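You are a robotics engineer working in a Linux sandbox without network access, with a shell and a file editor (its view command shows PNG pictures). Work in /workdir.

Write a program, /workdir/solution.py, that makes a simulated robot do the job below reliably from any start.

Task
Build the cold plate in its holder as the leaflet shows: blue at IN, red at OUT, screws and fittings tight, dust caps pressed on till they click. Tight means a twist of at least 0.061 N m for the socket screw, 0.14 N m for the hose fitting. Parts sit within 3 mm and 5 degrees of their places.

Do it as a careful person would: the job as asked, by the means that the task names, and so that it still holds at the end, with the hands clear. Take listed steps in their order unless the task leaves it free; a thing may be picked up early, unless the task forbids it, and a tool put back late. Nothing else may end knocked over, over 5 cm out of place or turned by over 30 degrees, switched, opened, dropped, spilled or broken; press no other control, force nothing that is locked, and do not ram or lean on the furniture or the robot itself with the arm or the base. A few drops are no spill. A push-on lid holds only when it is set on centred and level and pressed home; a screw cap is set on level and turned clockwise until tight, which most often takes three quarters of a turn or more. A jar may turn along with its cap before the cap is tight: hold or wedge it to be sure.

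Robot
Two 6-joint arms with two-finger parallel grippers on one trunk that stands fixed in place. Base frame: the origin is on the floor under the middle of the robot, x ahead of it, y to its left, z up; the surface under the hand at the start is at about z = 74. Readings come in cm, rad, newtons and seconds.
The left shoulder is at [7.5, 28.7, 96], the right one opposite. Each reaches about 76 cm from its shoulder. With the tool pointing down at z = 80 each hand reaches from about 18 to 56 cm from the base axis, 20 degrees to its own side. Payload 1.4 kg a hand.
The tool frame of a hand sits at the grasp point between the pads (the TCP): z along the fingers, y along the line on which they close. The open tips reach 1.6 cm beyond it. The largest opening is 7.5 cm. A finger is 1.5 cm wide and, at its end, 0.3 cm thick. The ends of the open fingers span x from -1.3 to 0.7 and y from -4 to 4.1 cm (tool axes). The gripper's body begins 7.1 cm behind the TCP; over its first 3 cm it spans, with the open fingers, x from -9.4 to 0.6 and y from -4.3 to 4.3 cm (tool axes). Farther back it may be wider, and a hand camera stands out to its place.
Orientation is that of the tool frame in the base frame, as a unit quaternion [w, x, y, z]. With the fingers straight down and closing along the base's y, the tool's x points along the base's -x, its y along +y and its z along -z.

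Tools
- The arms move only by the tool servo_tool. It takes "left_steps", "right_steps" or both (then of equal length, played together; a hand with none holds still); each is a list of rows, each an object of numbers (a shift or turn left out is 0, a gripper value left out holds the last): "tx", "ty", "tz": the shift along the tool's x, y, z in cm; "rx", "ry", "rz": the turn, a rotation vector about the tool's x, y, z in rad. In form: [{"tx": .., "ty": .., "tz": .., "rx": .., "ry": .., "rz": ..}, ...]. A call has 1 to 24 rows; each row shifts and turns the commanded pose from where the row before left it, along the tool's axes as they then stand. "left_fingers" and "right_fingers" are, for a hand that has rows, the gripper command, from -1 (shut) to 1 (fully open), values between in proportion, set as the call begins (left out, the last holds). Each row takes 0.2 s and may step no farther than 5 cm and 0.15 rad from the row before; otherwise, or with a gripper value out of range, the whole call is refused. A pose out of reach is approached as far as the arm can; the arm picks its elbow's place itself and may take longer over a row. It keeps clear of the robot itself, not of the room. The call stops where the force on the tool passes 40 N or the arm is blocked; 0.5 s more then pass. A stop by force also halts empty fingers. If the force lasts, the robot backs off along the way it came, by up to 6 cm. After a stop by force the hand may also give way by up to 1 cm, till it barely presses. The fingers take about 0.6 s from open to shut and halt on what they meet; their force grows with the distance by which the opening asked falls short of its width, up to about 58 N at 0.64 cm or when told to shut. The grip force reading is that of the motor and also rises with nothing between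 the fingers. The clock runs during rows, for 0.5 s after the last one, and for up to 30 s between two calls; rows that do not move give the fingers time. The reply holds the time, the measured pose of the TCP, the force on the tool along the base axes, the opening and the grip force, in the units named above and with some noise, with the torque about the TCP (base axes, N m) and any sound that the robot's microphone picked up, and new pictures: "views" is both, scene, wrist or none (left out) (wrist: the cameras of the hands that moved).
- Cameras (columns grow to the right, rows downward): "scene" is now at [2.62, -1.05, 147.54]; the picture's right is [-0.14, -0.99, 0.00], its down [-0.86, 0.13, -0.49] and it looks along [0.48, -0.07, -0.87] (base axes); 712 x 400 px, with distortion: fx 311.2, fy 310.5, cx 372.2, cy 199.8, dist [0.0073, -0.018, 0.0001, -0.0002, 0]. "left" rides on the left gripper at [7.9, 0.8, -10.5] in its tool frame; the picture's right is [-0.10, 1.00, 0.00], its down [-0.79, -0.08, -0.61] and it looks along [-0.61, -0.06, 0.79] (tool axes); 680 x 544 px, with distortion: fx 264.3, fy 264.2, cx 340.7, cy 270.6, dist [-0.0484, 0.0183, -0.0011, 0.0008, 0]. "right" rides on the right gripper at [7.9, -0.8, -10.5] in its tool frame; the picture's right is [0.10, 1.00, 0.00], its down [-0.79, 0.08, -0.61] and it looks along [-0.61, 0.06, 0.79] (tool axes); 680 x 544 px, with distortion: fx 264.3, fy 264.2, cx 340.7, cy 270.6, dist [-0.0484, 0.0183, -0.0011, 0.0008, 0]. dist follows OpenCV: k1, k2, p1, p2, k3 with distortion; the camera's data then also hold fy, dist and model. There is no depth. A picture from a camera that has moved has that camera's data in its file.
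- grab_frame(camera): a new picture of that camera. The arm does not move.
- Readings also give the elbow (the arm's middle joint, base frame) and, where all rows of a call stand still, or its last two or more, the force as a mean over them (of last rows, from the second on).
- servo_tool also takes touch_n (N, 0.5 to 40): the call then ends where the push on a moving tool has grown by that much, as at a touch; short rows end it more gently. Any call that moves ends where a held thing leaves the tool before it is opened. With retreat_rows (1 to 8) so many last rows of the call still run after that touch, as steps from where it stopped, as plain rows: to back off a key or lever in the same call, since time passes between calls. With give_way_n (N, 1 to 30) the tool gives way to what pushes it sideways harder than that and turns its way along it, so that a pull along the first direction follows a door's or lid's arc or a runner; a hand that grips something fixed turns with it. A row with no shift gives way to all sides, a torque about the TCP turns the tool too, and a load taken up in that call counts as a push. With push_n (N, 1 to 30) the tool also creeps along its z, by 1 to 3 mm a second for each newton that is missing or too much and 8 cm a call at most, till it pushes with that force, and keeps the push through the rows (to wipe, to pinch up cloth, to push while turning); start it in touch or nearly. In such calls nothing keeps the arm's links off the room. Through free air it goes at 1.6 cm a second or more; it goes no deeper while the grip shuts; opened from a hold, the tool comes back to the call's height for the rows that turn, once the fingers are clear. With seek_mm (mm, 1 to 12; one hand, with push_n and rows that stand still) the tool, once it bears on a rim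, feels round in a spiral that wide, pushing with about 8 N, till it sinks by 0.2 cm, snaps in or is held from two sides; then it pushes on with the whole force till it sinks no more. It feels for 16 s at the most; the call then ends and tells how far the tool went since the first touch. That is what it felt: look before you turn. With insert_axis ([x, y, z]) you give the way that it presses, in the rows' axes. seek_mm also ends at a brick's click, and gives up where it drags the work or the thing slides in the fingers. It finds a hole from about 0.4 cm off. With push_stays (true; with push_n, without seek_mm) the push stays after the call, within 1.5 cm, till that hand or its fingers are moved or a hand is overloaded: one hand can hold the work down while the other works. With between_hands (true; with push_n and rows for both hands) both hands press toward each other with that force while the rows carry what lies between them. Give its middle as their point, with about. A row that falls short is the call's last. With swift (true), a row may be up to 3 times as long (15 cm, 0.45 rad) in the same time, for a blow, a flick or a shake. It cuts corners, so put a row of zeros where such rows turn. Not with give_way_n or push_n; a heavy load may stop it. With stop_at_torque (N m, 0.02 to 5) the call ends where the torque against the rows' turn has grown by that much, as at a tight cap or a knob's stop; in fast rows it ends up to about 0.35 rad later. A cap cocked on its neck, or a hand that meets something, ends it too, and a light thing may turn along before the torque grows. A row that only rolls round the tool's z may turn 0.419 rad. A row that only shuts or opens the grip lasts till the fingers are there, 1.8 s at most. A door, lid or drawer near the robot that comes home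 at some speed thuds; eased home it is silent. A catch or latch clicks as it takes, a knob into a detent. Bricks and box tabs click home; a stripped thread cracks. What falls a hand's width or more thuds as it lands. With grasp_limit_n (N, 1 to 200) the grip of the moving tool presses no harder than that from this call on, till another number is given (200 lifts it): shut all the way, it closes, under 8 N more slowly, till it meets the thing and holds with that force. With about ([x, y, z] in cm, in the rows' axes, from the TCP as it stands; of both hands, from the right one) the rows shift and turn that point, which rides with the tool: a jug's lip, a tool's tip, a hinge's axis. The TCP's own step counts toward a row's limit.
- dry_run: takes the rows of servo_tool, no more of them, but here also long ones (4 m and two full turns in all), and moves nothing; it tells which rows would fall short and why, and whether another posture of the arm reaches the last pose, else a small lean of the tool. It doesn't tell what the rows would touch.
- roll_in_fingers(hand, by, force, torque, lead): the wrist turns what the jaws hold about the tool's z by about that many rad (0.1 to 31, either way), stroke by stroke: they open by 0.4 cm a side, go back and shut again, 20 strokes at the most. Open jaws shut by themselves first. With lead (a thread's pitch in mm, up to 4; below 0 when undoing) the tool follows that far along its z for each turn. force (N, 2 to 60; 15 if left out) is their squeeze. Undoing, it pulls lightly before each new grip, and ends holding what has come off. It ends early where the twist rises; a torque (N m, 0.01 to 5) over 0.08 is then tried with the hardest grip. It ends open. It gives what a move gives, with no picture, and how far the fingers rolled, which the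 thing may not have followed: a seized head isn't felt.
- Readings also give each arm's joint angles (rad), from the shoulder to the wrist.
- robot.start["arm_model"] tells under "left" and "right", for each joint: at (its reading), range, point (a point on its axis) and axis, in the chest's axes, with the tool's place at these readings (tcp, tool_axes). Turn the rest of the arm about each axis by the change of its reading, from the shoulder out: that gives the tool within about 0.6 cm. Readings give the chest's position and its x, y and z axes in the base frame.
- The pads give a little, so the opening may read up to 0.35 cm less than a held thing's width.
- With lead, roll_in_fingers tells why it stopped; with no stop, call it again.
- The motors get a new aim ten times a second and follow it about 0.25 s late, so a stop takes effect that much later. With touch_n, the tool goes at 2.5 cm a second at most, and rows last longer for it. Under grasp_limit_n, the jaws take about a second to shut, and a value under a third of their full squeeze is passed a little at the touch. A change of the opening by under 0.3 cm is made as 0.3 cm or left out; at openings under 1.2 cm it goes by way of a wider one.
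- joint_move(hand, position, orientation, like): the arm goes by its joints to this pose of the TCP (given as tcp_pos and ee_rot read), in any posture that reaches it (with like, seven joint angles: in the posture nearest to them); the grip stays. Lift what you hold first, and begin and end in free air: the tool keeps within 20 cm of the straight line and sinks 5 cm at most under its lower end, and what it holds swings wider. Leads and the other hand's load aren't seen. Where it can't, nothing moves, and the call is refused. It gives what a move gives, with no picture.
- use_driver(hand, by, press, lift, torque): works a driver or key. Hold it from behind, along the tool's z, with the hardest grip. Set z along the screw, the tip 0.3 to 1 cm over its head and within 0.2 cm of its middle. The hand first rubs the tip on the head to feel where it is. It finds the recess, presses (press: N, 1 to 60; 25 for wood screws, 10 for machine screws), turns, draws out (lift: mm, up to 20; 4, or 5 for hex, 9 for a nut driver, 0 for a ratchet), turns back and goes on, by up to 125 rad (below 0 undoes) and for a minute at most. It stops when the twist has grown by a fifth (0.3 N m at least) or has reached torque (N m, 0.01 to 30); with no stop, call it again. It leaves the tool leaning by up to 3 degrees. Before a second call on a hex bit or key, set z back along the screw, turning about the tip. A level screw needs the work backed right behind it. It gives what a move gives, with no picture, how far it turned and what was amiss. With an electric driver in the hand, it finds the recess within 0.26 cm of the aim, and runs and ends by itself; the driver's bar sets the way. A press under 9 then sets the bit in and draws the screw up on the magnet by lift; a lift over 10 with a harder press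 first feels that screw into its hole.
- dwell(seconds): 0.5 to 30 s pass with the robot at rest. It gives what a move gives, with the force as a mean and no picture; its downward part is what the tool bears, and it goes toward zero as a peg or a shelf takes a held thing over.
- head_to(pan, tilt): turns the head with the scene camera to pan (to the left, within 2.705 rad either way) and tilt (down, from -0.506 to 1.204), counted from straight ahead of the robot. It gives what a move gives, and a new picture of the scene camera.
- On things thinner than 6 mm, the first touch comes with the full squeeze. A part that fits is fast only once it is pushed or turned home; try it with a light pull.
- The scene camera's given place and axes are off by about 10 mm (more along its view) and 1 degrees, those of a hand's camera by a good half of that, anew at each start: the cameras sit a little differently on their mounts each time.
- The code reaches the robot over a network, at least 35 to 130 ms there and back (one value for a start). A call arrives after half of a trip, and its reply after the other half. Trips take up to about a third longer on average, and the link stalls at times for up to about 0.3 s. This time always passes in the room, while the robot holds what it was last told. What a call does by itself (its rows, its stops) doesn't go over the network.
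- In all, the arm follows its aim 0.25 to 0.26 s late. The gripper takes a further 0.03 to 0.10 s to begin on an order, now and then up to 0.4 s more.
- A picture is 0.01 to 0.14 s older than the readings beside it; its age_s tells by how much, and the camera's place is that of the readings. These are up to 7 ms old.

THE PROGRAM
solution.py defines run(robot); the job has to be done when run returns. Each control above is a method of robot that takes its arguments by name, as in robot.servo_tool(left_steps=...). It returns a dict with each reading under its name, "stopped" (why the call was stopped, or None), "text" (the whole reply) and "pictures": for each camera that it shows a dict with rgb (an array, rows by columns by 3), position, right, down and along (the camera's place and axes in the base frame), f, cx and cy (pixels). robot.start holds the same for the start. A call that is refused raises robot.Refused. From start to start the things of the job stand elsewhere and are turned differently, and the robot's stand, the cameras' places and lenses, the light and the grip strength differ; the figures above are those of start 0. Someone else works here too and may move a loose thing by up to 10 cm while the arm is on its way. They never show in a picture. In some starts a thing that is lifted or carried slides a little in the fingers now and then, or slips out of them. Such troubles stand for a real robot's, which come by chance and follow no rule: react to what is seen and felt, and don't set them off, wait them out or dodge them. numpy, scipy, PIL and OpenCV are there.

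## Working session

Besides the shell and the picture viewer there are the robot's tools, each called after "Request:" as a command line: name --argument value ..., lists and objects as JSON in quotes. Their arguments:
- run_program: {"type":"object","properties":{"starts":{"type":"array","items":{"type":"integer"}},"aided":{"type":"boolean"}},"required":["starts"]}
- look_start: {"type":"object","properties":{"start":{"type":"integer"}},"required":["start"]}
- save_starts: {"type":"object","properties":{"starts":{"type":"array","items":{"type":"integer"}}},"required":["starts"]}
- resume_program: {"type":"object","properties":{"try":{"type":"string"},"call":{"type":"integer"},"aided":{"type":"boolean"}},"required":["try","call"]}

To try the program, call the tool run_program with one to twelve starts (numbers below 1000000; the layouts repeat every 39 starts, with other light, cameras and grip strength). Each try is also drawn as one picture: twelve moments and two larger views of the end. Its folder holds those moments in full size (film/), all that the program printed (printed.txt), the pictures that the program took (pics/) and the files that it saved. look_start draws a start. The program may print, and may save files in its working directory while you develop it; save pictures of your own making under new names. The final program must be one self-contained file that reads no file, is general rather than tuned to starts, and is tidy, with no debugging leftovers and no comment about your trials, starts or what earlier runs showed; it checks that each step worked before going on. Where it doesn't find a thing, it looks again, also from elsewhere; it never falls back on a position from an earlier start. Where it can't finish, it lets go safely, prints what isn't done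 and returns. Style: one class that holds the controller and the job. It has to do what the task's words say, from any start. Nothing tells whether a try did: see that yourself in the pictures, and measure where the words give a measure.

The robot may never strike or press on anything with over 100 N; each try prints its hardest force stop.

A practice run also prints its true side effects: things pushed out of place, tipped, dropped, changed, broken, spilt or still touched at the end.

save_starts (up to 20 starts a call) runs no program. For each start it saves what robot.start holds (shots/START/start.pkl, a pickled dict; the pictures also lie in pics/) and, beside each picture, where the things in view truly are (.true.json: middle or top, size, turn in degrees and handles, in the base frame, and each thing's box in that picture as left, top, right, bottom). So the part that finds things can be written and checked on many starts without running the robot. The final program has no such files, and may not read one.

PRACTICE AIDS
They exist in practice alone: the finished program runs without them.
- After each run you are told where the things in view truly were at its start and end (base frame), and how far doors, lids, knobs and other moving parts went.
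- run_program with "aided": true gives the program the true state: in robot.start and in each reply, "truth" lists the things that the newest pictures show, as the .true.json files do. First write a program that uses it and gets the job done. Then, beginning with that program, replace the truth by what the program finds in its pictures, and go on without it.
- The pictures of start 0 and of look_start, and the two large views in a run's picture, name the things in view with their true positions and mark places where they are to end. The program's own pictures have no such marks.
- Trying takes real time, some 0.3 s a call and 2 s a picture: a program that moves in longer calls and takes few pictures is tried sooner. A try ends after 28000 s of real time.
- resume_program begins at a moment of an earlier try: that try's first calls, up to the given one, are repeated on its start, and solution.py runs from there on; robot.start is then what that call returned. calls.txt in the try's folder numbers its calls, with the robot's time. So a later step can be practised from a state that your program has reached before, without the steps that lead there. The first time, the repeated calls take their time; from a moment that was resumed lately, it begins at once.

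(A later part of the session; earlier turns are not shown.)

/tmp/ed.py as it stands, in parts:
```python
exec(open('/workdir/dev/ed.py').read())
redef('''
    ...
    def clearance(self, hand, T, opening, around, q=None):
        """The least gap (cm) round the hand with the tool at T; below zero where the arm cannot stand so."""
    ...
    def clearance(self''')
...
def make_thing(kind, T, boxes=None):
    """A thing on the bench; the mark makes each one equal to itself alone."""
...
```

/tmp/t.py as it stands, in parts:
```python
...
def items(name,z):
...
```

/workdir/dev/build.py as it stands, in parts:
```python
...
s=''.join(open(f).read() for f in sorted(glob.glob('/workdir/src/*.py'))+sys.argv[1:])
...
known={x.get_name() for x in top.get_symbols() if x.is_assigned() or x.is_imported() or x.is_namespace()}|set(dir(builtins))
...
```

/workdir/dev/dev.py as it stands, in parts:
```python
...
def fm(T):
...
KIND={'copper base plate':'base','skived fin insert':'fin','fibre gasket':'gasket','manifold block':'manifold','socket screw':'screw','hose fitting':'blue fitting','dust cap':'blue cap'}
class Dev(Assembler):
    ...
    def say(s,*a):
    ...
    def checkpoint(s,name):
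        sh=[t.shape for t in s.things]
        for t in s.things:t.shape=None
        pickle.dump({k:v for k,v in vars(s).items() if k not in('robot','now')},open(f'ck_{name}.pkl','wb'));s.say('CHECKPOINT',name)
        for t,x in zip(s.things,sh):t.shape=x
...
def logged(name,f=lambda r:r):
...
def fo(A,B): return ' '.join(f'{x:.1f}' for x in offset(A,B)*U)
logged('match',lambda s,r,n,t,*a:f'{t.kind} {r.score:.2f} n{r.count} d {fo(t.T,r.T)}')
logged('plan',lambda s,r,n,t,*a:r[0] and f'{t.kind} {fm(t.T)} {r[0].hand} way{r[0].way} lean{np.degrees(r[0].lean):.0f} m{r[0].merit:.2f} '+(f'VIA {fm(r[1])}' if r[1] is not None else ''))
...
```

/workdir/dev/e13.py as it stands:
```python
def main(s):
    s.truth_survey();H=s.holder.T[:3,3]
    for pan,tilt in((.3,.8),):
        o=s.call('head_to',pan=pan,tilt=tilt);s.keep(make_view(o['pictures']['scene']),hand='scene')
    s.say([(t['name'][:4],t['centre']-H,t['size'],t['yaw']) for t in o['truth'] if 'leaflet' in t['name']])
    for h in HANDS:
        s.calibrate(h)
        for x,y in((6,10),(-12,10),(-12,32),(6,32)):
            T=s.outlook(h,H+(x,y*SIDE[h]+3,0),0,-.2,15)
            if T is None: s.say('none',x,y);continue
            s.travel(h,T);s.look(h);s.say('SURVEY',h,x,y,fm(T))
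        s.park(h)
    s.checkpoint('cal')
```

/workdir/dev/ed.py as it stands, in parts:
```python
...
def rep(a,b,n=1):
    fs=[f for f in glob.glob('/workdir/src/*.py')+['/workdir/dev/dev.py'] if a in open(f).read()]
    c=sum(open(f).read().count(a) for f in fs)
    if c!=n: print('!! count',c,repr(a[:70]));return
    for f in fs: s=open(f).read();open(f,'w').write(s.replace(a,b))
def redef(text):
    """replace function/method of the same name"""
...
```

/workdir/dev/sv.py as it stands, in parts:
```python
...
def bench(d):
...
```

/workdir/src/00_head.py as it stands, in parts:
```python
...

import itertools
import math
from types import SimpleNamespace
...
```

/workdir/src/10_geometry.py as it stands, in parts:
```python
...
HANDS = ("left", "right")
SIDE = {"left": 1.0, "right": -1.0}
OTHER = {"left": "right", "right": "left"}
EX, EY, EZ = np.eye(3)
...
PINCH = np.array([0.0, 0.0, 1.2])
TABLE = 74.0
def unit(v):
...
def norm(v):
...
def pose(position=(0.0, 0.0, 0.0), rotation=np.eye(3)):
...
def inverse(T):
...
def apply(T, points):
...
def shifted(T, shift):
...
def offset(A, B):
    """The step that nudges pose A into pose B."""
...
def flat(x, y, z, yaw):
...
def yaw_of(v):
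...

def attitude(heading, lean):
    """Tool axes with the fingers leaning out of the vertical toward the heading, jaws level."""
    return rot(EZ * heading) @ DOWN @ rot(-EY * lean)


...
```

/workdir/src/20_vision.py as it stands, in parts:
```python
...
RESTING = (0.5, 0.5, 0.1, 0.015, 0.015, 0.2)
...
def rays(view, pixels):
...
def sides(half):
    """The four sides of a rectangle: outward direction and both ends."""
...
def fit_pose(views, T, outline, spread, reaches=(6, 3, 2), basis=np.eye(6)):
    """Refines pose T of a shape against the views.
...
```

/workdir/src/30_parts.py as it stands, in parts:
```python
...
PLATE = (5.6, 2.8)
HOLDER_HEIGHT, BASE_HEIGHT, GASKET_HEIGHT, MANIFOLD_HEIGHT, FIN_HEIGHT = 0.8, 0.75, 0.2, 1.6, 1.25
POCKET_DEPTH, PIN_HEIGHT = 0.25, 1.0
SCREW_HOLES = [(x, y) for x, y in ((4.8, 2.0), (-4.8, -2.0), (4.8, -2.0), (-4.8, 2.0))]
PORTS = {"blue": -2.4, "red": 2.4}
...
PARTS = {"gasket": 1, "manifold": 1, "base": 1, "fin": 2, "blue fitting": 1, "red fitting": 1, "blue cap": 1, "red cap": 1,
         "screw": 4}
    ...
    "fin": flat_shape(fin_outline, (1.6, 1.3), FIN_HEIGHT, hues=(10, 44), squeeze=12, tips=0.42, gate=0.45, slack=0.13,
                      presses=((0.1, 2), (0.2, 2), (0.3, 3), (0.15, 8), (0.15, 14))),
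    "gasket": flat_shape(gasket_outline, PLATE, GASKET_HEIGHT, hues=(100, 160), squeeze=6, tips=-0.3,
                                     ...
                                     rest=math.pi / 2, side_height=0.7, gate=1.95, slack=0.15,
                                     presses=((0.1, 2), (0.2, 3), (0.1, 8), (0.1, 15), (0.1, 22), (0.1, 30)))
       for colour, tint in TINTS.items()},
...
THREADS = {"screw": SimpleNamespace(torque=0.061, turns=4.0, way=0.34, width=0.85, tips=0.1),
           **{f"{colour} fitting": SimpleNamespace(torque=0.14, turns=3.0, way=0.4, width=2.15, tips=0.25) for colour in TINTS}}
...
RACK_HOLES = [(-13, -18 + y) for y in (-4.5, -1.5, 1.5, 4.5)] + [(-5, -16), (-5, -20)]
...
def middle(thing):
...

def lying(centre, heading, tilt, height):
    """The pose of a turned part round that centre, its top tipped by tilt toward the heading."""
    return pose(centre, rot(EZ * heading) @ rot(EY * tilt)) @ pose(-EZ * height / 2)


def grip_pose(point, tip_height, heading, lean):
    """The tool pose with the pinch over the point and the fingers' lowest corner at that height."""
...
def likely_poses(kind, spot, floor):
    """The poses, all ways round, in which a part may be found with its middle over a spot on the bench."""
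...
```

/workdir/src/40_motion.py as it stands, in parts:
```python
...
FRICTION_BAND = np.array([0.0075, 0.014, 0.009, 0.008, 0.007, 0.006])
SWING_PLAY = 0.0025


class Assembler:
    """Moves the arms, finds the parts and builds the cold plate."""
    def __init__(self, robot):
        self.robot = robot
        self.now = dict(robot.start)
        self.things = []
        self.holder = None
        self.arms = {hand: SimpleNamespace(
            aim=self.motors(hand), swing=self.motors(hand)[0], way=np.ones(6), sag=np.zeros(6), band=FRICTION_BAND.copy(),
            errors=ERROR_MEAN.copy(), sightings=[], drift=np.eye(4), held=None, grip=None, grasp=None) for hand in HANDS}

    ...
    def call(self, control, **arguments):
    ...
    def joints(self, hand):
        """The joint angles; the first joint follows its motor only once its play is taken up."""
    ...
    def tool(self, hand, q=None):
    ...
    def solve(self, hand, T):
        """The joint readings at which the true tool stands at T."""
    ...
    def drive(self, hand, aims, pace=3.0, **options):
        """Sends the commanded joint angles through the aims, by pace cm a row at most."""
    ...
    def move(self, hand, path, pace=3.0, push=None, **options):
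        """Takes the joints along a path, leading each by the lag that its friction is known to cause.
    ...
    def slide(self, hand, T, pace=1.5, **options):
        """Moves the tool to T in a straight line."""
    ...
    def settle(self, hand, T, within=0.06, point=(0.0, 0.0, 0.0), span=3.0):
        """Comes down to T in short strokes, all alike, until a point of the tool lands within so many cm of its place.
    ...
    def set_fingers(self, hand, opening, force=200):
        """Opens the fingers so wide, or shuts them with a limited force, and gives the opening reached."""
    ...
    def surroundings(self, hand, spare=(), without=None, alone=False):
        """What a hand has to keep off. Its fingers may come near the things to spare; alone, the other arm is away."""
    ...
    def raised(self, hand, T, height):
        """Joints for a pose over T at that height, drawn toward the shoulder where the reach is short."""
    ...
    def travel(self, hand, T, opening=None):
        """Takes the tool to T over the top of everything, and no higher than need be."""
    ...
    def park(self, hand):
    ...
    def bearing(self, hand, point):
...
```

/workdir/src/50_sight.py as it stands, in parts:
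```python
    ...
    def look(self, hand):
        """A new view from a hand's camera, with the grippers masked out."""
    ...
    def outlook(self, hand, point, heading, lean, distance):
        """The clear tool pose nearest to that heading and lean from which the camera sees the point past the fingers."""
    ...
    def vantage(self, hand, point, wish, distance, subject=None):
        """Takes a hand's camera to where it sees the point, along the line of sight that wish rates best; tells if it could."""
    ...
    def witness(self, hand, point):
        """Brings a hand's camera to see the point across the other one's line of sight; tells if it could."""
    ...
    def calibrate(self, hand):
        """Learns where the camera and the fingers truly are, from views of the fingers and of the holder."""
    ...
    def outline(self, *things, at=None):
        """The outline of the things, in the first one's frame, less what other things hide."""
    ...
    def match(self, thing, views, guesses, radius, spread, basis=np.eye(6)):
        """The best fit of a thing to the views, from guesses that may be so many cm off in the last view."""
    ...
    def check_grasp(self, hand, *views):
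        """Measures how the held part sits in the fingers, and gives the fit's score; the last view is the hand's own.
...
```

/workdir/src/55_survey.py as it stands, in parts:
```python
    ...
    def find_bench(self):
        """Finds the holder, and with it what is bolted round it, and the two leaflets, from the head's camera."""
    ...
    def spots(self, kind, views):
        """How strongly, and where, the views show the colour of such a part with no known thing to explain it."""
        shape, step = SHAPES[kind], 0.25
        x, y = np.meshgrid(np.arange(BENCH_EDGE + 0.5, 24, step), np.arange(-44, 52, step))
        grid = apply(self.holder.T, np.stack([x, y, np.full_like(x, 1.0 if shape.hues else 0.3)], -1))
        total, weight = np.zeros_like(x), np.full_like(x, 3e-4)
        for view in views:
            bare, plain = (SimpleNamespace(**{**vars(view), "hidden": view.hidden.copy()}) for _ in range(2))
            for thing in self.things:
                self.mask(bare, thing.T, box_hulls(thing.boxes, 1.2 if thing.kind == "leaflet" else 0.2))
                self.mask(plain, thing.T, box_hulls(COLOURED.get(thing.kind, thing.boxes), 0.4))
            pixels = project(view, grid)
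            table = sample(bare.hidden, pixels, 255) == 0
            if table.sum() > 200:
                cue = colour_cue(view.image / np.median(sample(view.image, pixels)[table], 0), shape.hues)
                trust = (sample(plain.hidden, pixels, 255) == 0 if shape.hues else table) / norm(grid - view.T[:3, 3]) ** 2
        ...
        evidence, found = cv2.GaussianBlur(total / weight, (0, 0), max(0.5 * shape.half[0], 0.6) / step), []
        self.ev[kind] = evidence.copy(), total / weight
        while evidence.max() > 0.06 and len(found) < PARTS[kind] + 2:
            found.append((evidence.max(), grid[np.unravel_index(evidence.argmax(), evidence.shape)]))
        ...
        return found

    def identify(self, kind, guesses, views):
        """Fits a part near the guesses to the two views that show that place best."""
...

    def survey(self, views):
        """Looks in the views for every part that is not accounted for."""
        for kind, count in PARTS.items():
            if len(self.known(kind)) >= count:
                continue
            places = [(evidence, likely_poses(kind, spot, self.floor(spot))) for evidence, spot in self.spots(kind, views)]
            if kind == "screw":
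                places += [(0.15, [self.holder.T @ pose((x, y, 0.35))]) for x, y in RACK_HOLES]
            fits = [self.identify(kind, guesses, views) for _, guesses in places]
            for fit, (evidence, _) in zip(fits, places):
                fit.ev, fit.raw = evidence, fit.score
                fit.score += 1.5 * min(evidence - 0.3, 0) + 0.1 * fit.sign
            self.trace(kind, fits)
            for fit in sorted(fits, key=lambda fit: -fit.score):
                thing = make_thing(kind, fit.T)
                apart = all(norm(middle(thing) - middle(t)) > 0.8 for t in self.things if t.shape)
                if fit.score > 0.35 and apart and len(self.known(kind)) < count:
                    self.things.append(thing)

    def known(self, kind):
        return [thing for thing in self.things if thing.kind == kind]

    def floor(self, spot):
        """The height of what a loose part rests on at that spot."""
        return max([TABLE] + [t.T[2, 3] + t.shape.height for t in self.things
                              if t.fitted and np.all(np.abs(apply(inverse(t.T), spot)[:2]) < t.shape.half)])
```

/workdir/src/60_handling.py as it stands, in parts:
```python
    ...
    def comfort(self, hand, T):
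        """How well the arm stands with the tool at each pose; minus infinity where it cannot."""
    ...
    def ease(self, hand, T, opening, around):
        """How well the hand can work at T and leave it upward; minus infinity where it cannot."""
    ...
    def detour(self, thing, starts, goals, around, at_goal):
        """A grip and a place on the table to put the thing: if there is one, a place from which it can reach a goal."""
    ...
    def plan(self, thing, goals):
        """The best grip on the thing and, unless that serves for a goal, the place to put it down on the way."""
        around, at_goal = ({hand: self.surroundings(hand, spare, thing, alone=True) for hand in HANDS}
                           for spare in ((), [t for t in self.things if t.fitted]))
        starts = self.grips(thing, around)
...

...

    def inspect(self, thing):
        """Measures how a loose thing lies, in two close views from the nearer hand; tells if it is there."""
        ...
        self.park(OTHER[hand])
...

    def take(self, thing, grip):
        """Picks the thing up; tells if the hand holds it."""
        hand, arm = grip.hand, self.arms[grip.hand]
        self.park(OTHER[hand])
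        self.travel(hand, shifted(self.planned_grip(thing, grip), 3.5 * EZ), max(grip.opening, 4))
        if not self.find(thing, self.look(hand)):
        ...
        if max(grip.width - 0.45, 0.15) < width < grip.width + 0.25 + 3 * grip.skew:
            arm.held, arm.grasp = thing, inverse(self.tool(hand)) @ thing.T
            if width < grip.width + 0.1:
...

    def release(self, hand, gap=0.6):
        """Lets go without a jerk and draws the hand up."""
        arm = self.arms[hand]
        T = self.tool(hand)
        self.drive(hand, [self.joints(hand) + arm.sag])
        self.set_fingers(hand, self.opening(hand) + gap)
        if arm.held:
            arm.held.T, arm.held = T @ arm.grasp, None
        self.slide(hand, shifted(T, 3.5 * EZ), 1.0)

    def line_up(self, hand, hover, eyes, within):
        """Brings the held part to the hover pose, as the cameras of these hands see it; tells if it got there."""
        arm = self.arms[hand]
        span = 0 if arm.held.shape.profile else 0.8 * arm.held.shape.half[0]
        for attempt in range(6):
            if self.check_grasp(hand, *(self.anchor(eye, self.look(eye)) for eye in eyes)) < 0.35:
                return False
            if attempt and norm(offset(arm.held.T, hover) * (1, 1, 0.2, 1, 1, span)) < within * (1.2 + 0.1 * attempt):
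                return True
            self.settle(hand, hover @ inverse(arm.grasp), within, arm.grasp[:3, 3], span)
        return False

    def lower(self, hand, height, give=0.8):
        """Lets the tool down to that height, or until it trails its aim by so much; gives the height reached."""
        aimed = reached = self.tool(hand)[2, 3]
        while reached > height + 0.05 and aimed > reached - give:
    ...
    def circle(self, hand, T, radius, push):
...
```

```bash
cd /workdir && cat > /tmp/p2.py <<'E'
exec(open('/workdir/dev/ed.py').read())
import re
rep("        self.ev[kind] = evidence.copy(), total / weight\n","")
redef('''
    def survey(self, views):
        """Looks in the views for every part that is not accounted for, and makes sure of each from near."""
        for kind, count in PARTS.items():
            if len(self.known(kind)) >= count:
                continue
            places = [(evidence, likely_poses(kind, spot, self.floor(spot))) for evidence, spot in self.spots(kind, views)]
            if kind == "screw":
                places += [(0.15, [self.holder.T @ pose((x, y, 0.35))]) for x, y in RACK_HOLES]
            fits = [self.identify(kind, guesses, views) for _, guesses in places]
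            for fit, (evidence, _) in zip(fits, places):
                fit.score += 1.5 * min(evidence - 0.3, 0) * (kind != "manifold") + 0.1 * fit.sign
            for fit in sorted(fits, key=lambda fit: -fit.score):
                if fit.score > 0.2 and len(self.known(kind)) < count:
                    self.things.append(make_thing(kind, fit.T))
                    self.inspect(self.things[-1])

    def overview(self, hand, points, distance=15):
        """Views from high over the points."""
        self.park(OTHER[hand])
        views = []
        for point in points:
            outlooks = (self.outlook(hand, point, 0, -0.2, distance + more) for more in (0, -3, 3, 6))
            T = next((T for T in outlooks if T is not None), None)
            if T is not None:
                self.travel(hand, T, 7.5)
                views.append(self.look(hand))
        return views

    def beat(self, hand):
        """The points over which a hand's camera takes in its half of the bench."""
        return apply(self.holder.T, [(x, y * SIDE[hand] + 3, 0) for x, y in ((4, 10), (-12, 10), (-12, 32), (4, 32))])

    def close_views(self, thing, guesses=None):
        """Two views of a thing from the nearer hand, the second from aside, and if it can be toward one of its ends."""
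        centre, reach = middle(thing), thing.shape.half[0]
        hand = nearer_hand(centre)
        self.park(OTHER[hand])
        if not self.vantage(hand, centre, lambda rays: -2 * rays[:, 2], 15.5 + 0.7 * reach, thing):
            return []
        views = [self.anchor(hand, self.look(hand), centre)]
        first = unit(centre - views[0].T[:3, 3])
        axis = (self.match(thing, views, guesses, 1.5, RESTING) if guesses else thing).T[:3, 2]
        if self.vantage(hand, centre, lambda rays: (4 * np.minimum(norm(rays - first), 0.6) - rays[:, 2]
                                                    + 2 * np.minimum(np.abs(rays @ axis), 0.55)), 16 + reach, thing):
            views.append(self.anchor(hand, self.look(hand), centre))
        return views

    def inspect(self, thing):
        """Measures how a loose thing lies, and forgets it if it is not there."""
        guesses = [thing.T] + likely_poses(thing.kind, middle(thing), self.floor(middle(thing)))
        fit = self.match(thing, self.close_views(thing, guesses), guesses, 1.5, (0.5, 0.5, 0.3, 0.06, 0.06, 0.2))
        self.things.remove(thing)
        centre = apply(fit.T, EZ * thing.shape.height / 2)
        if fit.score > 0.45 and all(norm(centre - middle(t)) > 0.5 for t in self.things if t.shape and not t.fitted):
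            thing.T, thing.sure = fit.T, True
            self.things.append(thing)

    def locate(self, kind):
        """The loose parts of a kind, each measured where it lies now. One that has gone is sought nearby, then all over."""
        for thing in self.known(kind):
            if not thing.fitted and not thing.sure:
                self.inspect(thing)
                if not thing.sure:
                    spot = middle(thing) * (1, 1, 0) + TABLE * EZ
                    self.survey(self.overview(nearer_hand(spot), [spot + 4 * EX, spot - 7 * EX]))
        for distance, shift in ((15, 0), (11, 3), (11, -3)):
            if all(thing.fitted for thing in self.known(kind)):
                self.survey([view for hand in HANDS for view in self.overview(hand, self.beat(hand) + shift * EX, distance)])
        return [thing for thing in self.known(kind) if not thing.fitted]
''')
f='/workdir/src/60_handling.py';s=open(f).read()
a=s.index('    def inspect(self, thing):');b=s.index('    def take(self')
open(f,'w').write('\n'+s[:a]+s[b:])
rep('''def attitude(heading, lean):''','''def nearer_hand(point):
    return "left" if point[1] > 0 else "right"


def attitude(heading, lean):''')
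redef('''
    def anchor(self, hand, view, point=None):
        """Puts a view right by the holder and its topmost plate, and with it the arm's place, unless it is of a point elsewhere."""
        arm = self.arms[hand]
        if point is not None and norm(point - self.holder.T[:3, 3]) > 10:
            return view
        plate = sorted((t for t in self.things if t.fitted and t.shape.half == PLATE), key=lambda t: t.T[2, 3])[-1:]
        for things, spread, reaches in (([self.holder] + plate, (0.1, 0.1, 0.1, 0.004, 0.004, 0.004), (8, 4, 2, 2)),
                                        (plate, (0.05, 0.05, 0.02, 0.001, 0.001, 0.005), (3, 2))):
            fit = things and fit_pose([view], things[0].T, self.outline(*things), spread, reaches)
            if fit and fit.score > 0.5 and fit.count > 40:
                fix = things[0].T @ inverse(fit.T)
                arm.drift, view.T, view.tool = fix @ arm.drift, fix @ view.T, fix @ view.tool
        if arm.held:
            arm.held.T = view.tool @ arm.grasp
        return view
''')
rep('''        hand, arm = grip.hand, self.arms[grip.hand]
        self.park(OTHER[hand])
''','''        hand, arm, thing.sure = grip.hand, self.arms[grip.hand], False
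        self.park(OTHER[hand])
''')
rep("arm.held, arm.grasp = thing, inverse(self.tool(hand)) @ thing.T","arm.held, arm.grip, arm.grasp = thing, grip, inverse(self.tool(hand)) @ thing.T")
redef('''
    def let_go(self, hand):
        """Notes that the held thing stays where it is now, and gives it."""
        arm, thing = self.arms[hand], self.arms[hand].held
        thing.T, arm.held = self.tool(hand) @ arm.grasp, None
        return thing

    def release(self, hand, gap=0.6):
        """Opens the fingers without a jerk and draws the hand up."""
        arm, T = self.arms[hand], self.tool(hand)
        if arm.held:
            self.let_go(hand)
        self.drive(hand, [self.joints(hand) + arm.sag])
        self.set_fingers(hand, self.opening(hand) + gap)
        self.slide(hand, shifted(T, 3.5 * EZ), 1.0)

    def set_down(self, hand, place):
        """Lays the held thing on the table."""
        T = place @ self.arms[hand].grip.hold
        self.travel(hand, shifted(T, 2 * EZ))
        self.settle(hand, shifted(T, 0.4 * EZ), 0.4)
        self.lower(hand, T[2, 3] - 0.1, 0.4)
        self.release(hand, 1.2)
'''.replace('def let_go','def release_PLACEHOLDER',0) if False else '''
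    def release(self, hand, gap=0.6):
        """Opens the fingers without a jerk and draws the hand up."""
        arm, T = self.arms[hand], self.tool(hand)
        if arm.held:
            self.let_go(hand)
        self.drive(hand, [self.joints(hand) + arm.sag])
        self.set_fingers(hand, self.opening(hand) + gap)
        self.slide(hand, shifted(T, 3.5 * EZ), 1.0)

    def let_go(self, hand):
        """Notes that the held thing stays where it is now, and gives it."""
        arm, thing = self.arms[hand], self.arms[hand].held
        thing.T, arm.held = self.tool(hand) @ arm.grasp, None
        return thing

    def set_down(self, hand, place):
        """Lays the held thing on the table."""
        T = place @ self.arms[hand].grip.hold
        self.travel(hand, shifted(T, 2 * EZ))
        self.settle(hand, shifted(T, 0.4 * EZ), 0.4)
        self.lower(hand, T[2, 3] - 0.1, 0.4)
        self.release(hand, 1.2)
''')
redef('''
    def line_up(self, hand, hover, eyes, within):
        """Brings the held part to the hover pose, as the cameras of these hands see it."""
        arm, shape = self.arms[hand], self.arms[hand].held.shape
        span, around = 0 if shape.profile else 0.8 * shape.half[0], self.surroundings(hand, self.assembly(), alone=True)
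        for attempt in range(6):
            if self.check_grasp(hand, *(self.anchor(eye, self.look(eye)) for eye in eyes)) < 0.35:
                break
            if attempt and norm(offset(arm.held.T, hover) * (1, 1, 0.2, 1, 1, span)) < within * (1.2 + 0.1 * attempt):
                return
            if self.clearance(hand, hover @ inverse(arm.grasp), self.opening(hand), around) < 0:
                break
            self.settle(hand, hover @ inverse(arm.grasp), within, arm.grasp[:3, 3], span)
        raise RuntimeError(f"the {arm.held.kind} does not line up with its seat")
''')
rep("for spare in ((), [t for t in self.things if t.fitted]))","for spare in (() if thing.shape.profile else self.assembly(), self.assembly()))")
rep('''    def floor(self, spot):''','''    def assembly(self):
        return [thing for thing in self.things if thing.fitted]

    def floor(self, spot):''')
open('/workdir/src/70_job.py','w').write('''
    # ---- mounting ----------------------------------------------------------------------------

    def mount(self, hand, seats):
        """Sets the held part into the handiest of the seats and lets go."""
        arm, shape, eyes = self.arms[hand], self.arms[hand].held.shape, [hand]
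        self.check_grasp(hand, self.look(hand))
        around = self.surroundings(hand, self.assembly(), alone=True)
        seat = max(seats, key=lambda T: self.ease(hand, shifted(T, shape.drop * EZ) @ arm.grip.hold, arm.grip.width + 0.6, around))
        hover = shifted(seat, shape.gate * EZ)
        self.travel(hand, shifted(hover, 2.3 * EZ) @ inverse(arm.grasp))
        if shape.profile:
            self.check_grasp(hand, self.anchor(hand, self.look(hand)))
            self.slide(hand, shifted(hover, 0.8 * EZ) @ inverse(arm.grasp))
            eyes = [OTHER[hand]] * self.witness(OTHER[hand], hover[:3, 3] + 0.5 * EZ) + eyes
        for _ in range(4):
            self.line_up(hand, hover, eyes, 0.06)
            T = shifted(seat, shape.drop * EZ) @ inverse(arm.grasp)
            if self.press_in(hand, T) if shape.presses else self.lower(hand, T[2, 3]) < T[2, 3] + 0.25:
                self.check_grasp(hand, *(self.anchor(eye, self.look(eye)) for eye in eyes))
                aside, above = misfit(arm.held, seat)
                if aside < 0.35 and above < max(shape.drop, 0) + 0.3:
                    return self.release(hand)
            self.slide(hand, shifted(hover, 0.4 * EZ) @ inverse(arm.grasp), 0.5, push=0)
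        raise RuntimeError(f"the {arm.held.kind} does not go into its seat")

    def press_in(self, hand, T):
        """Works a push fit toward the tool pose T, in small circles and ever harder."""
        self.slide(hand, shifted(T, self.arms[hand].held.shape.touch * EZ), 0.25, push=0)
        for radius, force in self.arms[hand].held.shape.presses:
            self.circle(hand, shifted(T, (self.tool(hand)[2, 3] - T[2, 3]) * EZ), radius, force)
        self.move(hand, [self.solve(hand, T)], push=0)
        return True

    def seated(self, thing, seats):
        """Looks from near whether the part sits in one of the seats, and if so counts it in."""
        seat = min(seats, key=lambda T: norm(offset(thing.T, T)))
        if norm(seat[:3, 3] - thing.T[:3, 3]) > 2.5:
            return False
        thing.T = seat
        views = self.close_views(thing)
        fits = [fit_pose(views, shifted(seat, rise * EZ), self.outline(thing), (0.15, 0.15, 0.2, 0.04, 0.04, 0.04), (5, 3, 2, 2))
                for rise in (0, 0.3, 0.6) if views]
        fit = max(fits, key=lambda fit: fit.score, default=None)
        if fit and fit.score > 0.45:
            thing.T = fit.T
            aside, above = misfit(thing, seat)
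            thing.fitted = aside < 0.3 and above < thing.shape.slack
        if thing.fitted:
            thing.T = seat if thing.shape.profile else flat(*fit.T[:2, 3], seat[2, 3], yaw_of(fit.T[:3, 0]))
        return thing.fitted

    # ---- tightening --------------------------------------------------------------------------

    def strokes(self, thing):
        """The hand and the tool poses of the handiest clockwise stroke round a screw or a fitting."""
        thread, point, options = THREADS[thing.kind], thing.T[:3, 3], []
        plates = [t for t in self.assembly() if t.shape.half == PLATE]
        tips = max(t.T[2, 3] + t.shape.height for t in plates) + thread.tips
        for hand, lean in itertools.product(HANDS, np.arange(-0.1, 1, 0.15)):
            around = self.surroundings(hand, plates, thing, alone=True)
            poses = [grip_pose(point, tips, self.bearing(hand, point) + turn, lean) for turn in STROKE_STEP * np.arange(11, -12, -1)]
            for free, run in itertools.groupby(poses, lambda T: self.ease(hand, T, thread.width + 1.3, around) > 2.4):
                run = list(run)
                if free and len(run) > 4:
                    options.append((len(run) - 12 * abs(lean - 0.2) + 3 * self.comfort(hand, np.array(run)).mean(), hand, run))
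        if not options:
            raise RuntimeError(f"no hand has room to turn the {thing.kind}")
        return max(options, key=lambda option: option[0])[1:]

    def twist(self, hand):
        """The mean torque about the vertical that the hand reads at rest."""
        readings = [self.now[hand + "_ft_torque"][2]]
        return np.mean(readings + [self.call("dwell", seconds=0.5)[hand + "_ft_torque"][2] for _ in range(2)])

    def tighten(self, thing):
        """Turns a screw or fitting down with the fingertips until the twist, beyond that of a free stroke, says tight."""
        thread, (hand, arc) = THREADS[thing.kind], self.strokes(thing)
        stops, opening = range(2, len(arc), 2), thread.width + 1.1
        per_stroke, full = stops[-1] * STROKE_STEP, 2 * math.pi * thread.turns
        self.park(OTHER[hand])
        self.travel(hand, shifted(arc[0], 3.5 * EZ), opening)
        self.anchor(hand, self.look(hand))
        free, turned, signs = {}, 0.0, 0
        for stroke in range(int(2.2 * full / per_stroke)):
            if norm(offset(self.tool(hand) @ pose(PINCH), arc[0] @ pose(PINCH))[:3]) > 0.2:
                self.settle(hand, arc[0], 0.1, PINCH, 0)
            firm = turned + per_stroke > 0.85 * full
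            width, done = self.set_fingers(hand, 0, 200 if firm or stroke == 2 else 30), 0
            for stop in (stops if firm or stroke == 2 else stops[-1:]) if -0.4 < width - thread.width < 0.2 else ():
                stopped = self.move(hand, [self.solve(hand, T) for T in arc[done + 1:stop + 1]], push=0)["stopped"]
                turned, done = turned + (stop - done) * STROKE_STEP, stop
                if stopped:
                    break
                if firm or stroke == 2:
                    twist = self.twist(hand)
                    twist = (twist - free.setdefault(stop, twist)) / thread.torque
                    signs = signs + 1 + (twist > 1.4) if twist > 1 else 0
                    if signs >= 4:
                        thing.T = shifted(thing.T, -thread.way * EZ)
                        return self.release(hand, 1.1)
            self.set_fingers(hand, opening)
            self.move(hand, [self.solve(hand, T) for T in arc[done::-1]])
        self.release(hand, 0)
        raise RuntimeError(f"the {thing.kind} does not come tight")

    # ---- the job -----------------------------------------------------------------------------

    def recover(self):
        """After a mishap: lifts the hands off the work, and lays what one still holds on the table."""
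        for hand, arm in self.arms.items():
            if self.tool(hand)[2, 3] < TABLE + 9:
                if not arm.held:
                    self.set_fingers(hand, self.opening(hand) + 0.6)
                self.move(hand, [self.raised(hand, self.tool(hand), self.tool(hand)[2, 3] + rise) for rise in (1, 2, 3)], push=0)
        for hand, arm in self.arms.items():
            if arm.held:
                self.park(OTHER[hand])
                around = {hand: self.surroundings(hand)}
                place = self.detour(arm.held, [arm.grip], [], around, around)[1]
                if place is None:
                    raise RuntimeError(f"there is no free place to lay the {arm.held.kind} down")
                self.set_down(hand, place)

    def put_aside(self, thing):
        """Moves a loose thing to a free part of the table; tells if there was a way to try."""
        grip, place = self.plan(thing, [])
        if grip and self.take(thing, grip):
            self.set_down(grip.hand, place)
        return grip is not None

    def loose(self):
        """All the parts that are still to be mounted, each measured where it lies now."""
        return [thing for kind in PARTS if not all(t.fitted for t in self.known(kind)) for thing in self.locate(kind)]

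    def advance(self, kind, seats):
        """Does the next thing toward having such a part in a seat: clears the holder, makes room, regrips or mounts."""
        parts, loose = self.locate(kind), self.loose()
        for thing in loose:
            if thing not in parts and np.all(np.abs(apply(inverse(self.holder.T), middle(thing))[:2]) < (6, 9)):
                if self.put_aside(thing):
                    return
        for thing in sorted(parts, key=lambda thing: thing is not self.workpiece):
            grip, place = self.plan(thing, [shifted(seat, thing.shape.drop * EZ) for seat in seats])
            if grip:
                self.workpiece = thing
                if self.take(thing, grip):
                    self.mount(grip.hand, seats) if place is None else self.set_down(grip.hand, place)
                return
        neighbours = [(norm(middle(thing) - middle(part)), thing) for thing in loose for part in parts if thing not in parts]
        if not any(self.put_aside(thing) for _, thing in sorted(neighbours, key=lambda pair: pair[0])[:3]):
            raise RuntimeError(f"the {kind} is not to be " + ("reached" if parts else "found"))

    def install(self, kind, seat, ways=1):
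        """Mounts a part of that kind in the seat, which takes it so many ways round, and gives the part."""
        seats, self.workpiece = [seat @ flat(0, 0, 0, 2 * math.pi * k / ways) for k in range(ways)], None
        for _ in range(12):
            self.attempt(self.advance, kind, seats)
            if self.workpiece in self.things and self.seated(self.workpiece, seats):
                return self.workpiece
        raise RuntimeError(f"the {kind} could not be mounted")

    def attempt(self, step, *arguments):
        """Tells if the step went through; after a mishap it leaves the hands empty and clear."""
        for action in [lambda: step(*arguments)] + [self.recover] * 3:
            try:
                action()
                return action != self.recover
            except (RuntimeError, self.robot.Refused) as mishap:
                print("Mishap:", mishap)
        raise RuntimeError("the hands cannot be freed")

    def prepare(self):
        """Learns the bench, the arms' errors and where the parts lie."""
        for hand in HANDS:
            self.park(hand)
        self.find_bench()
        views = []
        for hand in HANDS:
            self.park(OTHER[hand])
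            self.calibrate(hand)
            views += self.overview(hand, self.beat(hand))
        self.survey(views)

    def fasten(self, thing):
        if not any(self.attempt(self.tighten, thing) for _ in range(2)):
            raise RuntimeError(f"the {thing.kind} could not be tightened")

    def build(self):
        """Goes through the leaflet's steps, and names each before it is begun."""
        self.prepare()
        base = self.install("base", self.holder.T @ flat(0, 0, HOLDER_HEIGHT, -math.pi / 2), 2)
        stack = base.T @ flat(0, 0, BASE_HEIGHT, math.pi * (base.T[:3, 0] @ self.holder.T[:3, 1] > 0))
        self.to_do.remove("base")
        for x in (2.1, -2.1):
            self.install("fin", stack @ pose((x, 0, -POCKET_DEPTH)), 2)
        self.to_do.remove("fins")
        self.install("gasket", stack, 2)
        self.to_do.remove("gasket")
        top = self.install("manifold", stack @ pose(GASKET_HEIGHT * EZ)).T @ pose(MANIFOLD_HEIGHT * EZ)
        self.to_do.remove("manifold")
        for screw in [self.install("screw", top @ pose((x, y, -SCREW_DEPTH)), ANY_WAY) for x, y in SCREW_HOLES]:
            self.fasten(screw)
        self.to_do.remove("screws")
        for colour, x in PORTS.items():
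            self.fasten(self.install(f"{colour} fitting", top @ pose((x, 0, -FITTING_DEPTH)), ANY_WAY))
        self.to_do.remove("fittings")
        for colour in PORTS:
            self.install(f"{colour} cap", self.known(f"{colour} fitting")[0].T @ pose(CAP_SEAT * EZ), ANY_WAY)
        self.to_do.remove("dust caps")

    def work(self):
        """Builds the cold plate as far as it can be built, and takes the hands away."""
        try:
            self.build()
        except (RuntimeError, self.robot.Refused) as trouble:
            print(f"Stopped because {trouble}. Not done: {', '.join(self.to_do)}.")
        with contextlib.suppress(RuntimeError):
            for hand in HANDS:
                self.attempt(self.park, hand)


def run(robot):
    Assembler(robot).work()
''')
rep("import itertools\n","import contextlib\nimport itertools\n")
rep("""        self.holder = None
""","""        self.holder = self.workpiece = None
        self.to_do = ["base", "fins", "gasket", "manifold", "screws", "fittings", "dust caps"]
""")
rep("SWING_PLAY = 0.0025\n","SWING_PLAY = 0.0025\nSTROKE_STEP = 0.13\nANY_WAY = 24\n")
rep("POCKET_DEPTH, PIN_HEIGHT = 0.25, 1.0\n","POCKET_DEPTH, PIN_HEIGHT, SCREW_DEPTH, FITTING_DEPTH, CAP_SEAT = 0.25, 1.0, 1.85, 0.05, 1.5\n")
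rep("presses=((0.1, 2), (0.2, 2), (0.3, 3)","touch=0, presses=((0.1, 2), (0.2, 2), (0.3, 3)")
rep("presses=((0.1, 2), (0.2, 3), (0.1, 8)","touch=1.2, presses=((0.1, 2), (0.2, 3), (0.1, 8)")
E
python /tmp/p2.py; python dev/build.py
```

```text
UNDEFINED misfit in mount
UNDEFINED misfit in seated
built 1642 lines
```

```bash
cd /workdir && cat > /tmp/p3.py <<'E'
exec(open('/workdir/dev/ed.py').read())
rep('''def lying(centre, heading, tilt, height):''','''def misfit(thing, seat):
    """How far a part is beside its seat and how far over it, at its worst corner or along its axis."""
    shape = thing.shape
    points = [(0, 0, 0), EZ * shape.height / 2] if shape.profile else [end for side in sides(shape.half) for end in side[1:]]
    gaps = apply(thing.T, points) - apply(seat, points)
    return norm(gaps[:, :2]).max(), gaps[:, 2].max()


def lying(centre, heading, tilt, height):''')
s=open('/workdir/dev/dev.py').read()
s=s[:s.index("logged('match'")]+'''
def tru(s,t):
    c=middle(t);L=[x for x in s.now.get('truth') or [] if KIND.get(x['name'],'?').split()[-1]==t.kind.split()[-1]]
    if not L or s.F is None: return ''
    c=apply(s.F,c);x=min(L,key=lambda x:norm(x['centre']-c));return f"TRUE d{(x['centre']-c)*10} y{x['yaw']} t{x['tilt']} z{x['foot_top_z']}"
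Dev.F=None;Dev.verbose=False
def _fb(s):
    Assembler.find_bench(s);g=[t for t in s.now.get('truth') or [] if 'gasket' in t['name']]
    if g: s.F=pose(np.array(g[0]['centre'])*[1,1,0]+[12,-18,74])@inverse(s.holder.T)
    s.say('bench',[fm(t.T) for t in s.things if t.shape],s.F is not None and fo(s.holder.T,s.F@s.holder.T))
Dev.find_bench=_fb
def _m(s,*a,**k):
    s.lastfit=r=Assembler.match(s,*a,**k);return r
Dev.match=_m
logged('calibrate',lambda s,r,n,h:f'{h} {len(s.arms[h].sightings)}')
logged('inspect',lambda s,r,n,t:f'{t.kind} {t.sure} {s.lastfit.score:.2f} s{s.lastfit.sign:.1f} {fm(t.T)} {tru(s,t)}')
logged('find',lambda s,r,n,t,v:f'{r} {s.lastfit.score:.2f} {fm(t.T)}')
logged('plan',lambda s,r,n,t,*a:f'{t.kind} {fm(t.T)} '+(f'{r[0].hand} way{r[0].way} lean{np.degrees(r[0].lean):.0f} m{r[0].merit:.2f} f{r[0].flaw:.1f} '+(f'VIA {fm(r[1])}' if r[1] is not None else '') if r[0] else 'NONE'))
logged('settle',lambda s,r,n,h,T,*a:f'{r} {s.n-n} calls {fo(T,s.tool(h))}')
logged('lower',lambda s,r,n,h,z,*a:f'{r-z:.2f} {s.n-n} calls')
logged('take',lambda s,r,n,t,p:f'{r} w{s.opening(p.hand)}')
logged('witness',lambda s,r,n,h,p:f'{r} {fm(s.tool(h))}')
logged('circle',lambda s,r,n,h,T,rr,F:f'{rr} {F} z{(s.tool(h)@s.arms[h].grasp)[2,3]:.2f} {s.now[h+"_wrist_force"]}')
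logged('strokes',lambda s,r,n,t:f'{r[0]} {len(r[1])} {fm(r[1][0])}')
logged('twist',lambda s,r,n,h:f'{r:.3f} w{s.opening(h)} {fm(s.tool(h)@pose(PINCH))}')
logged('survey',lambda s,r,n,v:f'{len(v)} views; missing {[k for k,c in PARTS.items() if len(s.known(k))<c]}')
_mis=misfit
def misfit(t,seat):
    r=_mis(t,seat);CUR.say('misfit',f'{r[0]:.2f} {r[1]:.2f}',fo(seat,t.T),tru(CUR,t));return r
def _se(s,t,seats):
    global fit_pose
    n=s.n;old=fit_pose;sc=[]
    def fp(*a,**k):
        f=old(*a,**k);sc.append(round(f.score,2));return f
    fit_pose=fp
    try: r=Assembler.seated(s,t,seats)
    finally: fit_pose=old
    if s.n>n: s.say('SEATED',t.kind,r,sc[-3:],tru(s,t))
    return r
Dev.seated=_se
def _cg(s,h,*v):
    g=s.arms[h].grasp;r=Assembler.check_grasp(s,h,*v);s.say('grasp',round(r,2),len(v),fo(g,s.arms[h].grasp),fm(s.arms[h].held.T),tru(s,s.arms[h].held));return r
Dev.check_grasp=_cg
def _in(s,kind,seat,ways=1):
    for t in s.assembly():
        if t.kind==kind and norm(t.T[:2,3]-seat[:2,3])<.6: return t
    t=Assembler.install(s,kind,seat,ways);s.checkpoint(kind);return t
Dev.install=_in
def _fa(s,t):
    if not getattr(t,'tight',0):
        Assembler.fasten(s,t);t.tight=1;s.checkpoint('tight')
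Dev.fasten=_fa
def _pr(s):
    if not s.holder: Assembler.prepare(s);s.checkpoint('prepared')
Dev.prepare=_pr
_print=print
def print(*a,**k):
    if 'file' in k or 'CUR' not in globals(): return _print(*a,**k)
    CUR.say('PRINT',*a)
def run(robot):
    global CUR
    CUR=s=Dev(robot)
    try: main(s)
    except Exception: s.say('CRASH',traceback.format_exc()[-900:])
'''
s=s.replace('''def run(robot):
    s=Dev(robot)
    try: main(s)
    except Exception: s.say(traceback.format_exc()[-900:])
''','',1).replace("_print=print","import builtins;_print=builtins.print")
s=s.replace("open(f'ck_{name}.pkl','wb')","open(f'ck_{s.n}.pkl','wb')").replace("if k not in('robot','now')}","if k not in('robot','now','to_do')}")
s=s.replace("        for t in s.things:t.shape=None\n","        s.workpiece=None\n        for t in s.things:t.shape=None\n")
open('/workdir/dev/dev.py','w').write(s)
open('/workdir/dev/full.py','w').write('''
def main(s):
    s.work();s.say('END',s.to_do)
''')
E
python /tmp/p3.py; python dev/build.py dev/dev.py dev/full.py; df -h /workdir | tail -1; du -sh runs
```

```text
UNDEFINED CUR in misfit
UNDEFINED CUR in print
built 1784 lines
/dev/vda        252G  3.4G   78G   5% /
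1.4G	runs
```

Request:
run_program --starts '[8,42,55]' --aided true

```text
start 8: the program ran to its end; ended at 319 s after 191 calls; force stops 0; side effects: cp base is still touched; picture: runs/039_start8/film.png
truly, at the start (base frame, cm): copper base plate middle [50.7, 30.4, 74.9], turned -98.0 degrees; skived fin insert middle [40.9, 43.5, 74.6], turned -27.0 degrees; skived fin insert middle [47.0, 16.9, 74.6], turned 69.0 degrees; fibre gasket middle [41.5, 26.0, 75.8], turned -90.0 degrees; manifold block middle [52.4, 47.2, 74.8], turned -88.0 degrees; socket screw middle [48.3, -8.0, 75.7], turned 18.0 degrees; socket screw middle [40.3, 12.6, 74.3], turned -170.0 degrees; socket screw middle [40.5, -11.5, 75.7], turned -90.0 degrees; socket screw middle [45.2, -22.8, 74.3], turned -157.0 degrees; hose fitting middle [41.4, 5.9, 75.1], turned -20.0 degrees; dust cap middle [61.5, 4.9, 74.7], turned -122.0 degrees; hose fitting middle [55.7, -13.1, 75.1], turned 156.0 degrees; dust cap middle [54.0, -7.3, 74.7], turned 116.0 degrees; hex driver middle [50.1, -24.1, 80.9], turned -90.0 degrees; cold plate leaflet middle [72.3, 30.8, 87.3], turned -86.0 degrees
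truly, at the end (base frame, cm): copper base plate middle [22.6, 45.9, 101.1], turned -141.0 degrees; skived fin insert middle [40.9, 43.5, 74.6], turned -27.0 degrees; skived fin insert middle [47.0, 16.9, 74.6], turned 69.0 degrees; fibre gasket middle [41.5, 26.0, 75.8], turned -90.0 degrees; manifold block middle [52.4, 47.2, 74.8], turned -88.0 degrees; socket screw middle [48.3, -8.0, 75.7], turned 18.0 degrees; socket screw middle [40.3, 12.6, 74.3], turned -170.0 degrees; socket screw middle [45.2, -22.8, 74.3], turned -157.0 degrees; hose fitting middle [41.4, 5.9, 75.1], turned -20.0 degrees; dust cap middle [61.5, 4.9, 74.7], turned -122.0 degrees; hose fitting middle [55.7, -13.1, 75.1], turned 156.0 degrees; dust cap middle [54.0, -7.3, 74.7], turned 116.0 degrees; hex driver middle [50.2, -24.1, 80.9], turned -155.0 degrees

start 42: the program ran to its end; ended at 631 s after 418 calls; force stops 0; side effects: none; picture: runs/039_start42/film.png
truly, at the start (base frame, cm): copper base plate middle [38.7, 14.1, 74.9], turned -55.0 degrees; skived fin insert middle [28.0, 6.3, 74.6], turned 164.0 degrees; skived fin insert middle [42.4, -15.9, 74.6], turned 111.0 degrees; fibre gasket middle [26.5, 16.0, 75.8], turned -90.0 degrees; manifold block middle [29.0, 31.5, 74.8], turned 53.0 degrees; socket screw middle [21.3, -4.8, 74.3], turned -173.0 degrees; socket screw middle [29.7, -28.6, 74.3], turned 148.0 degrees; socket screw middle [28.3, -21.7, 74.3], turned -95.0 degrees; socket screw middle [26.1, -27.1, 74.6], turned -75.0 degrees; hose fitting middle [26.5, -2.7, 75.1], turned 154.0 degrees; dust cap middle [49.5, 3.8, 74.7], turned 71.0 degrees; hose fitting middle [45.7, -23.9, 75.1], turned -72.0 degrees; dust cap middle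 [38.3, -25.7, 75.0], turned -106.0 degrees; hex driver middle [35.1, -34.1, 80.9], turned -90.0 degrees; fansink leaflet middle [60.6, -25.0, 87.3], turned 90.0 degrees; cold plate leaflet middle [58.6, 28.9, 87.3], turned -98.0 degrees
truly, at the end (base frame, cm): copper base plate middle [38.5, -2.0, 75.7], turned -90.0 degrees; skived fin insert middle [38.5, 0.1, 75.9], turned 89.0 degrees; skived fin insert middle [38.5, -4.1, 76.0], turned 90.0 degrees; fibre gasket middle [38.5, -2.0, 75.7], turned -90.0 degrees; manifold block middle [38.5, -2.0, 76.6], turned -90.0 degrees; socket screw middle [40.6, -7.1, 77.1], turned -144.0 degrees; socket screw middle [29.7, -28.6, 74.3], turned 148.0 degrees; socket screw middle [28.3, -21.7, 74.3], turned -95.0 degrees; socket screw middle [26.1, -27.1, 74.6], turned -75.0 degrees; hose fitting middle [26.5, -2.7, 75.1], turned 154.0 degrees; dust cap middle [49.5, 3.8, 74.7], turned 71.0 degrees; hose fitting middle [45.7, -23.9, 75.1], turned -72.0 degrees; dust cap middle [38.3, -25.7, 75.0], turned -106.0 degrees; fansink leaflet middle [61.8, -26.4, 87.3], turned 89.0 degrees; hex driver middle [35.1, -34.1, 80.9], turned -90.0 degrees; cold plate leaflet middle [59.5, 31.2, 87.3], turned -97.0 degrees

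start 55: the program ran to its end; ended at 3670 s after 2559 calls; force stops 5, the hardest at 59 N; side effects: none; picture: runs/039_start55/film.png
truly, at the start (base frame, cm): copper base plate middle [54.1, 26.1, 74.9], turned -93.0 degrees; skived fin insert middle [43.6, 4.8, 74.6], turned 10.0 degrees; skived fin insert middle [35.3, 5.1, 74.6], turned -48.0 degrees; fibre gasket middle [41.5, 26.0, 75.8], turned -90.0 degrees; manifold block middle [51.4, 42.6, 74.8], turned -11.0 degrees; socket screw middle [45.1, -1.8, 74.3], turned 159.0 degrees; socket screw middle [35.1, -8.9, 74.3], turned 156.0 degrees; socket screw middle [42.8, -11.0, 74.3], turned 174.0 degrees; socket screw middle [35.6, -24.0, 74.3], turned 165.0 degrees; hose fitting middle [37.7, -0.3, 75.1], turned -166.0 degrees; dust cap middle [61.9, -3.8, 74.7], turned 178.0 degrees; hose fitting middle [61.4, -8.1, 75.1], turned -16.0 degrees; dust cap middle [60.5, -20.5, 74.7], turned -48.0 degrees; hex driver middle [50.1, -24.1, 80.9], turned -90.0 degrees
truly, at the end (base frame, cm): copper base plate middle [32.9, -2.6, 74.9], turned 18.0 degrees; manifold block middle [32.9, -2.6, 75.8], turned 18.0 degrees; hose fitting middle [30.6, -3.3, 77.7], turned -43.0 degrees; dust cap middle [30.6, -3.3, 78.7], turned -43.0 degrees; hose fitting middle [35.2, -1.8, 77.7], turned -103.0 degrees; dust cap middle [60.5, -20.5, 74.7], turned -48.0 degrees; hex driver middle [50.1, -24.1, 80.9], turned -90.0 degrees
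```

```bash
cd /workdir; tail -1 runs/039_start55/time.txt; tail -22 runs/039_start8/o.txt | cut -c1-190; echo; tail -14 runs/039_start42/o.txt | cut -c1-190
```

```text
2559 7777 3670.4 END
[151] grasp 0.87 1 0.0 -0.0 0.1 0.0 -0.1 -0.0 (52.96,6.49,75.25|y-89.9 t0.2@-18) TRUE d[-0.09 -0.77  4.77] y90.0 t0 z[75.2, 77.0]
[154] lower 0.31 3 calls
[156] grasp 0.87 1 -0.0 -0.0 0.0 -0.0 -0.0 -0.0 (52.81,6.58,75.35|y-90.0 t0.2@-16) TRUE d[ 0.42 -0.65  4.78] y90.0 t0 z[75.3, 77.1]
[157] settle True 1 calls -0.3 -0.2 0.4 0.1 0.1 -0.2
[158] grasp 0.88 1 -0.0 -0.0 0.0 0.0 0.0 -0.0 (52.94,6.45,75.67|y-90.2 t0.1@-55) TRUE d[ 0.17 -0.34  4.56] y90.0 t0 z[75.6, 77.4]
[161] lower 0.39 3 calls
[163] grasp 0.86 1 -0.0 0.0 0.0 -0.0 -0.1 -0.0 (52.77,6.50,75.34|y-90.2 t0.4@2) TRUE d[-0.19 -0.85  4.85] y90.0 t1 z[75.2, 77.1]
[164] settle True 1 calls -0.1 -0.1 0.3 -0.1 0.2 -0.1
[165] grasp 0.86 1 -0.0 -0.0 0.0 -0.0 -0.0 0.0 (52.98,6.59,75.65|y-90.1 t0.2@25) TRUE d[-0.25 -0.69  4.8 ] y90.0 t1 z[75.6, 77.4]
[172] settle True 7 calls -0.5 0.0 2.4 0.1 0.2 -0.1
[173] grasp 0.87 1 -0.0 -0.0 0.0 0.0 0.0 0.0 (52.92,6.54,75.76|y-90.2 t0.2@-16) TRUE d[ 0.34 -0.21  4.64] y90.0 t0 z[75.7, 77.5]
[176] lower 0.41 3 calls
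[178] grasp 0.87 1 -0.0 0.0 0.0 -0.0 -0.1 -0.0 (52.82,6.52,75.26|y-90.1 t0.4@-1) TRUE d[ 0.26 -1.06  4.67] y90.0 t1 z[75.2, 77.0]
[181] settle True 3 calls -0.1 -0.6 -0.6 -0.0 0.1 -0.1
[182] grasp 0.87 1 -0.0 -0.0 0.0 0.0 0.0 -0.0 (52.96,6.44,75.57|y-90.2 t0.1@-25) TRUE d[-0.03 -0.26  4.55] y90.0 t0 z[75.5, 77.3]
[185] lower 0.42 3 calls
[186] PRINT Mishap: the base does not go into its seat
[187] PRINT Mishap: there is no free place to lay the base down
[188] PRINT Mishap: there is no free place to lay the base down
[189] PRINT Mishap: there is no free place to lay the base down
[189] PRINT Stopped because the hands cannot be freed. Not done: base, fins, gasket, manifold, screws, fittings, dust caps.
[191] END ['base', 'fins', 'gasket', 'manifold', 'screws', 'fittings', 'dust caps']

[386] grasp 0.47 2 6.6 1.0 3.1 0.1 15.7 0.1 (40.19,-9.13,78.91|y-44.6 t16.0@134) TRUE d[ 0.93 -1.78 -2.08] y178.0 t18 z[78.5, 81.5]
[394] settle True 8 calls 1.0 -0.4 0.6 0.1 0.1 -0.1
[396] grasp 0.77 2 -0.7 0.1 2.7 -0.1 5.6 -0.0 (40.37,-8.55,77.42|y-45.0 t5.4@134) TRUE d[-0.6  -1.84 -0.62] y175.0 t2 z[77.4, 80.1]
[399] settle True 3 calls -0.2 -0.3 -1.1 0.2 0.3 -0.0
[401] grasp 0.89 2 -0.2 0.1 -0.1 -0.1 -1.1 -0.0 (40.07,-8.43,77.50|y-44.9 t1.4@-42) TRUE d[-0.65 -1.86 -0.47] y176.0 t5 z[77.4, 80.2]
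[405] settle True 4 calls 0.2 0.3 0.7 -0.0 -0.1 0.1
[407] grasp 0.87 2 0.0 -0.0 0.1 -0.0 -0.2 -0.0 (40.22,-8.37,77.64|y-44.8 t0.1@-64) TRUE d[-0.99 -1.64 -0.92] y176.0 t4 z[77.5, 80.3]
[409] lower -0.11 2 calls
[411] grasp 0.42 2 -0.2 0.0 -0.2 -0.0 -0.7 -0.0 (40.06,-8.46,76.65|y-44.8 t0.9@-20) TRUE d[-0.55 -1.76  0.04] y176.0 t3 z[76.6, 79.4]
[411] misfit 0.10 1.15 -0.8 -0.5 11.5 0.3 0.8 0.1 TRUE d[-0.55 -1.76  0.04] y176.0 t3 z[76.6, 79.4]
[414] PRINT Stopped because the left arm has no free way to [ 22.  45. 102.]. Not done: screws, fittings, dust caps.
[414] PRINT Mishap: the left arm has no free way to [ 22.  45. 102.]
[418] PRINT Mishap: the right arm has no free way to [ 22. -45. 102.]
[418] END ['screws', 'fittings', 'dust caps']
```

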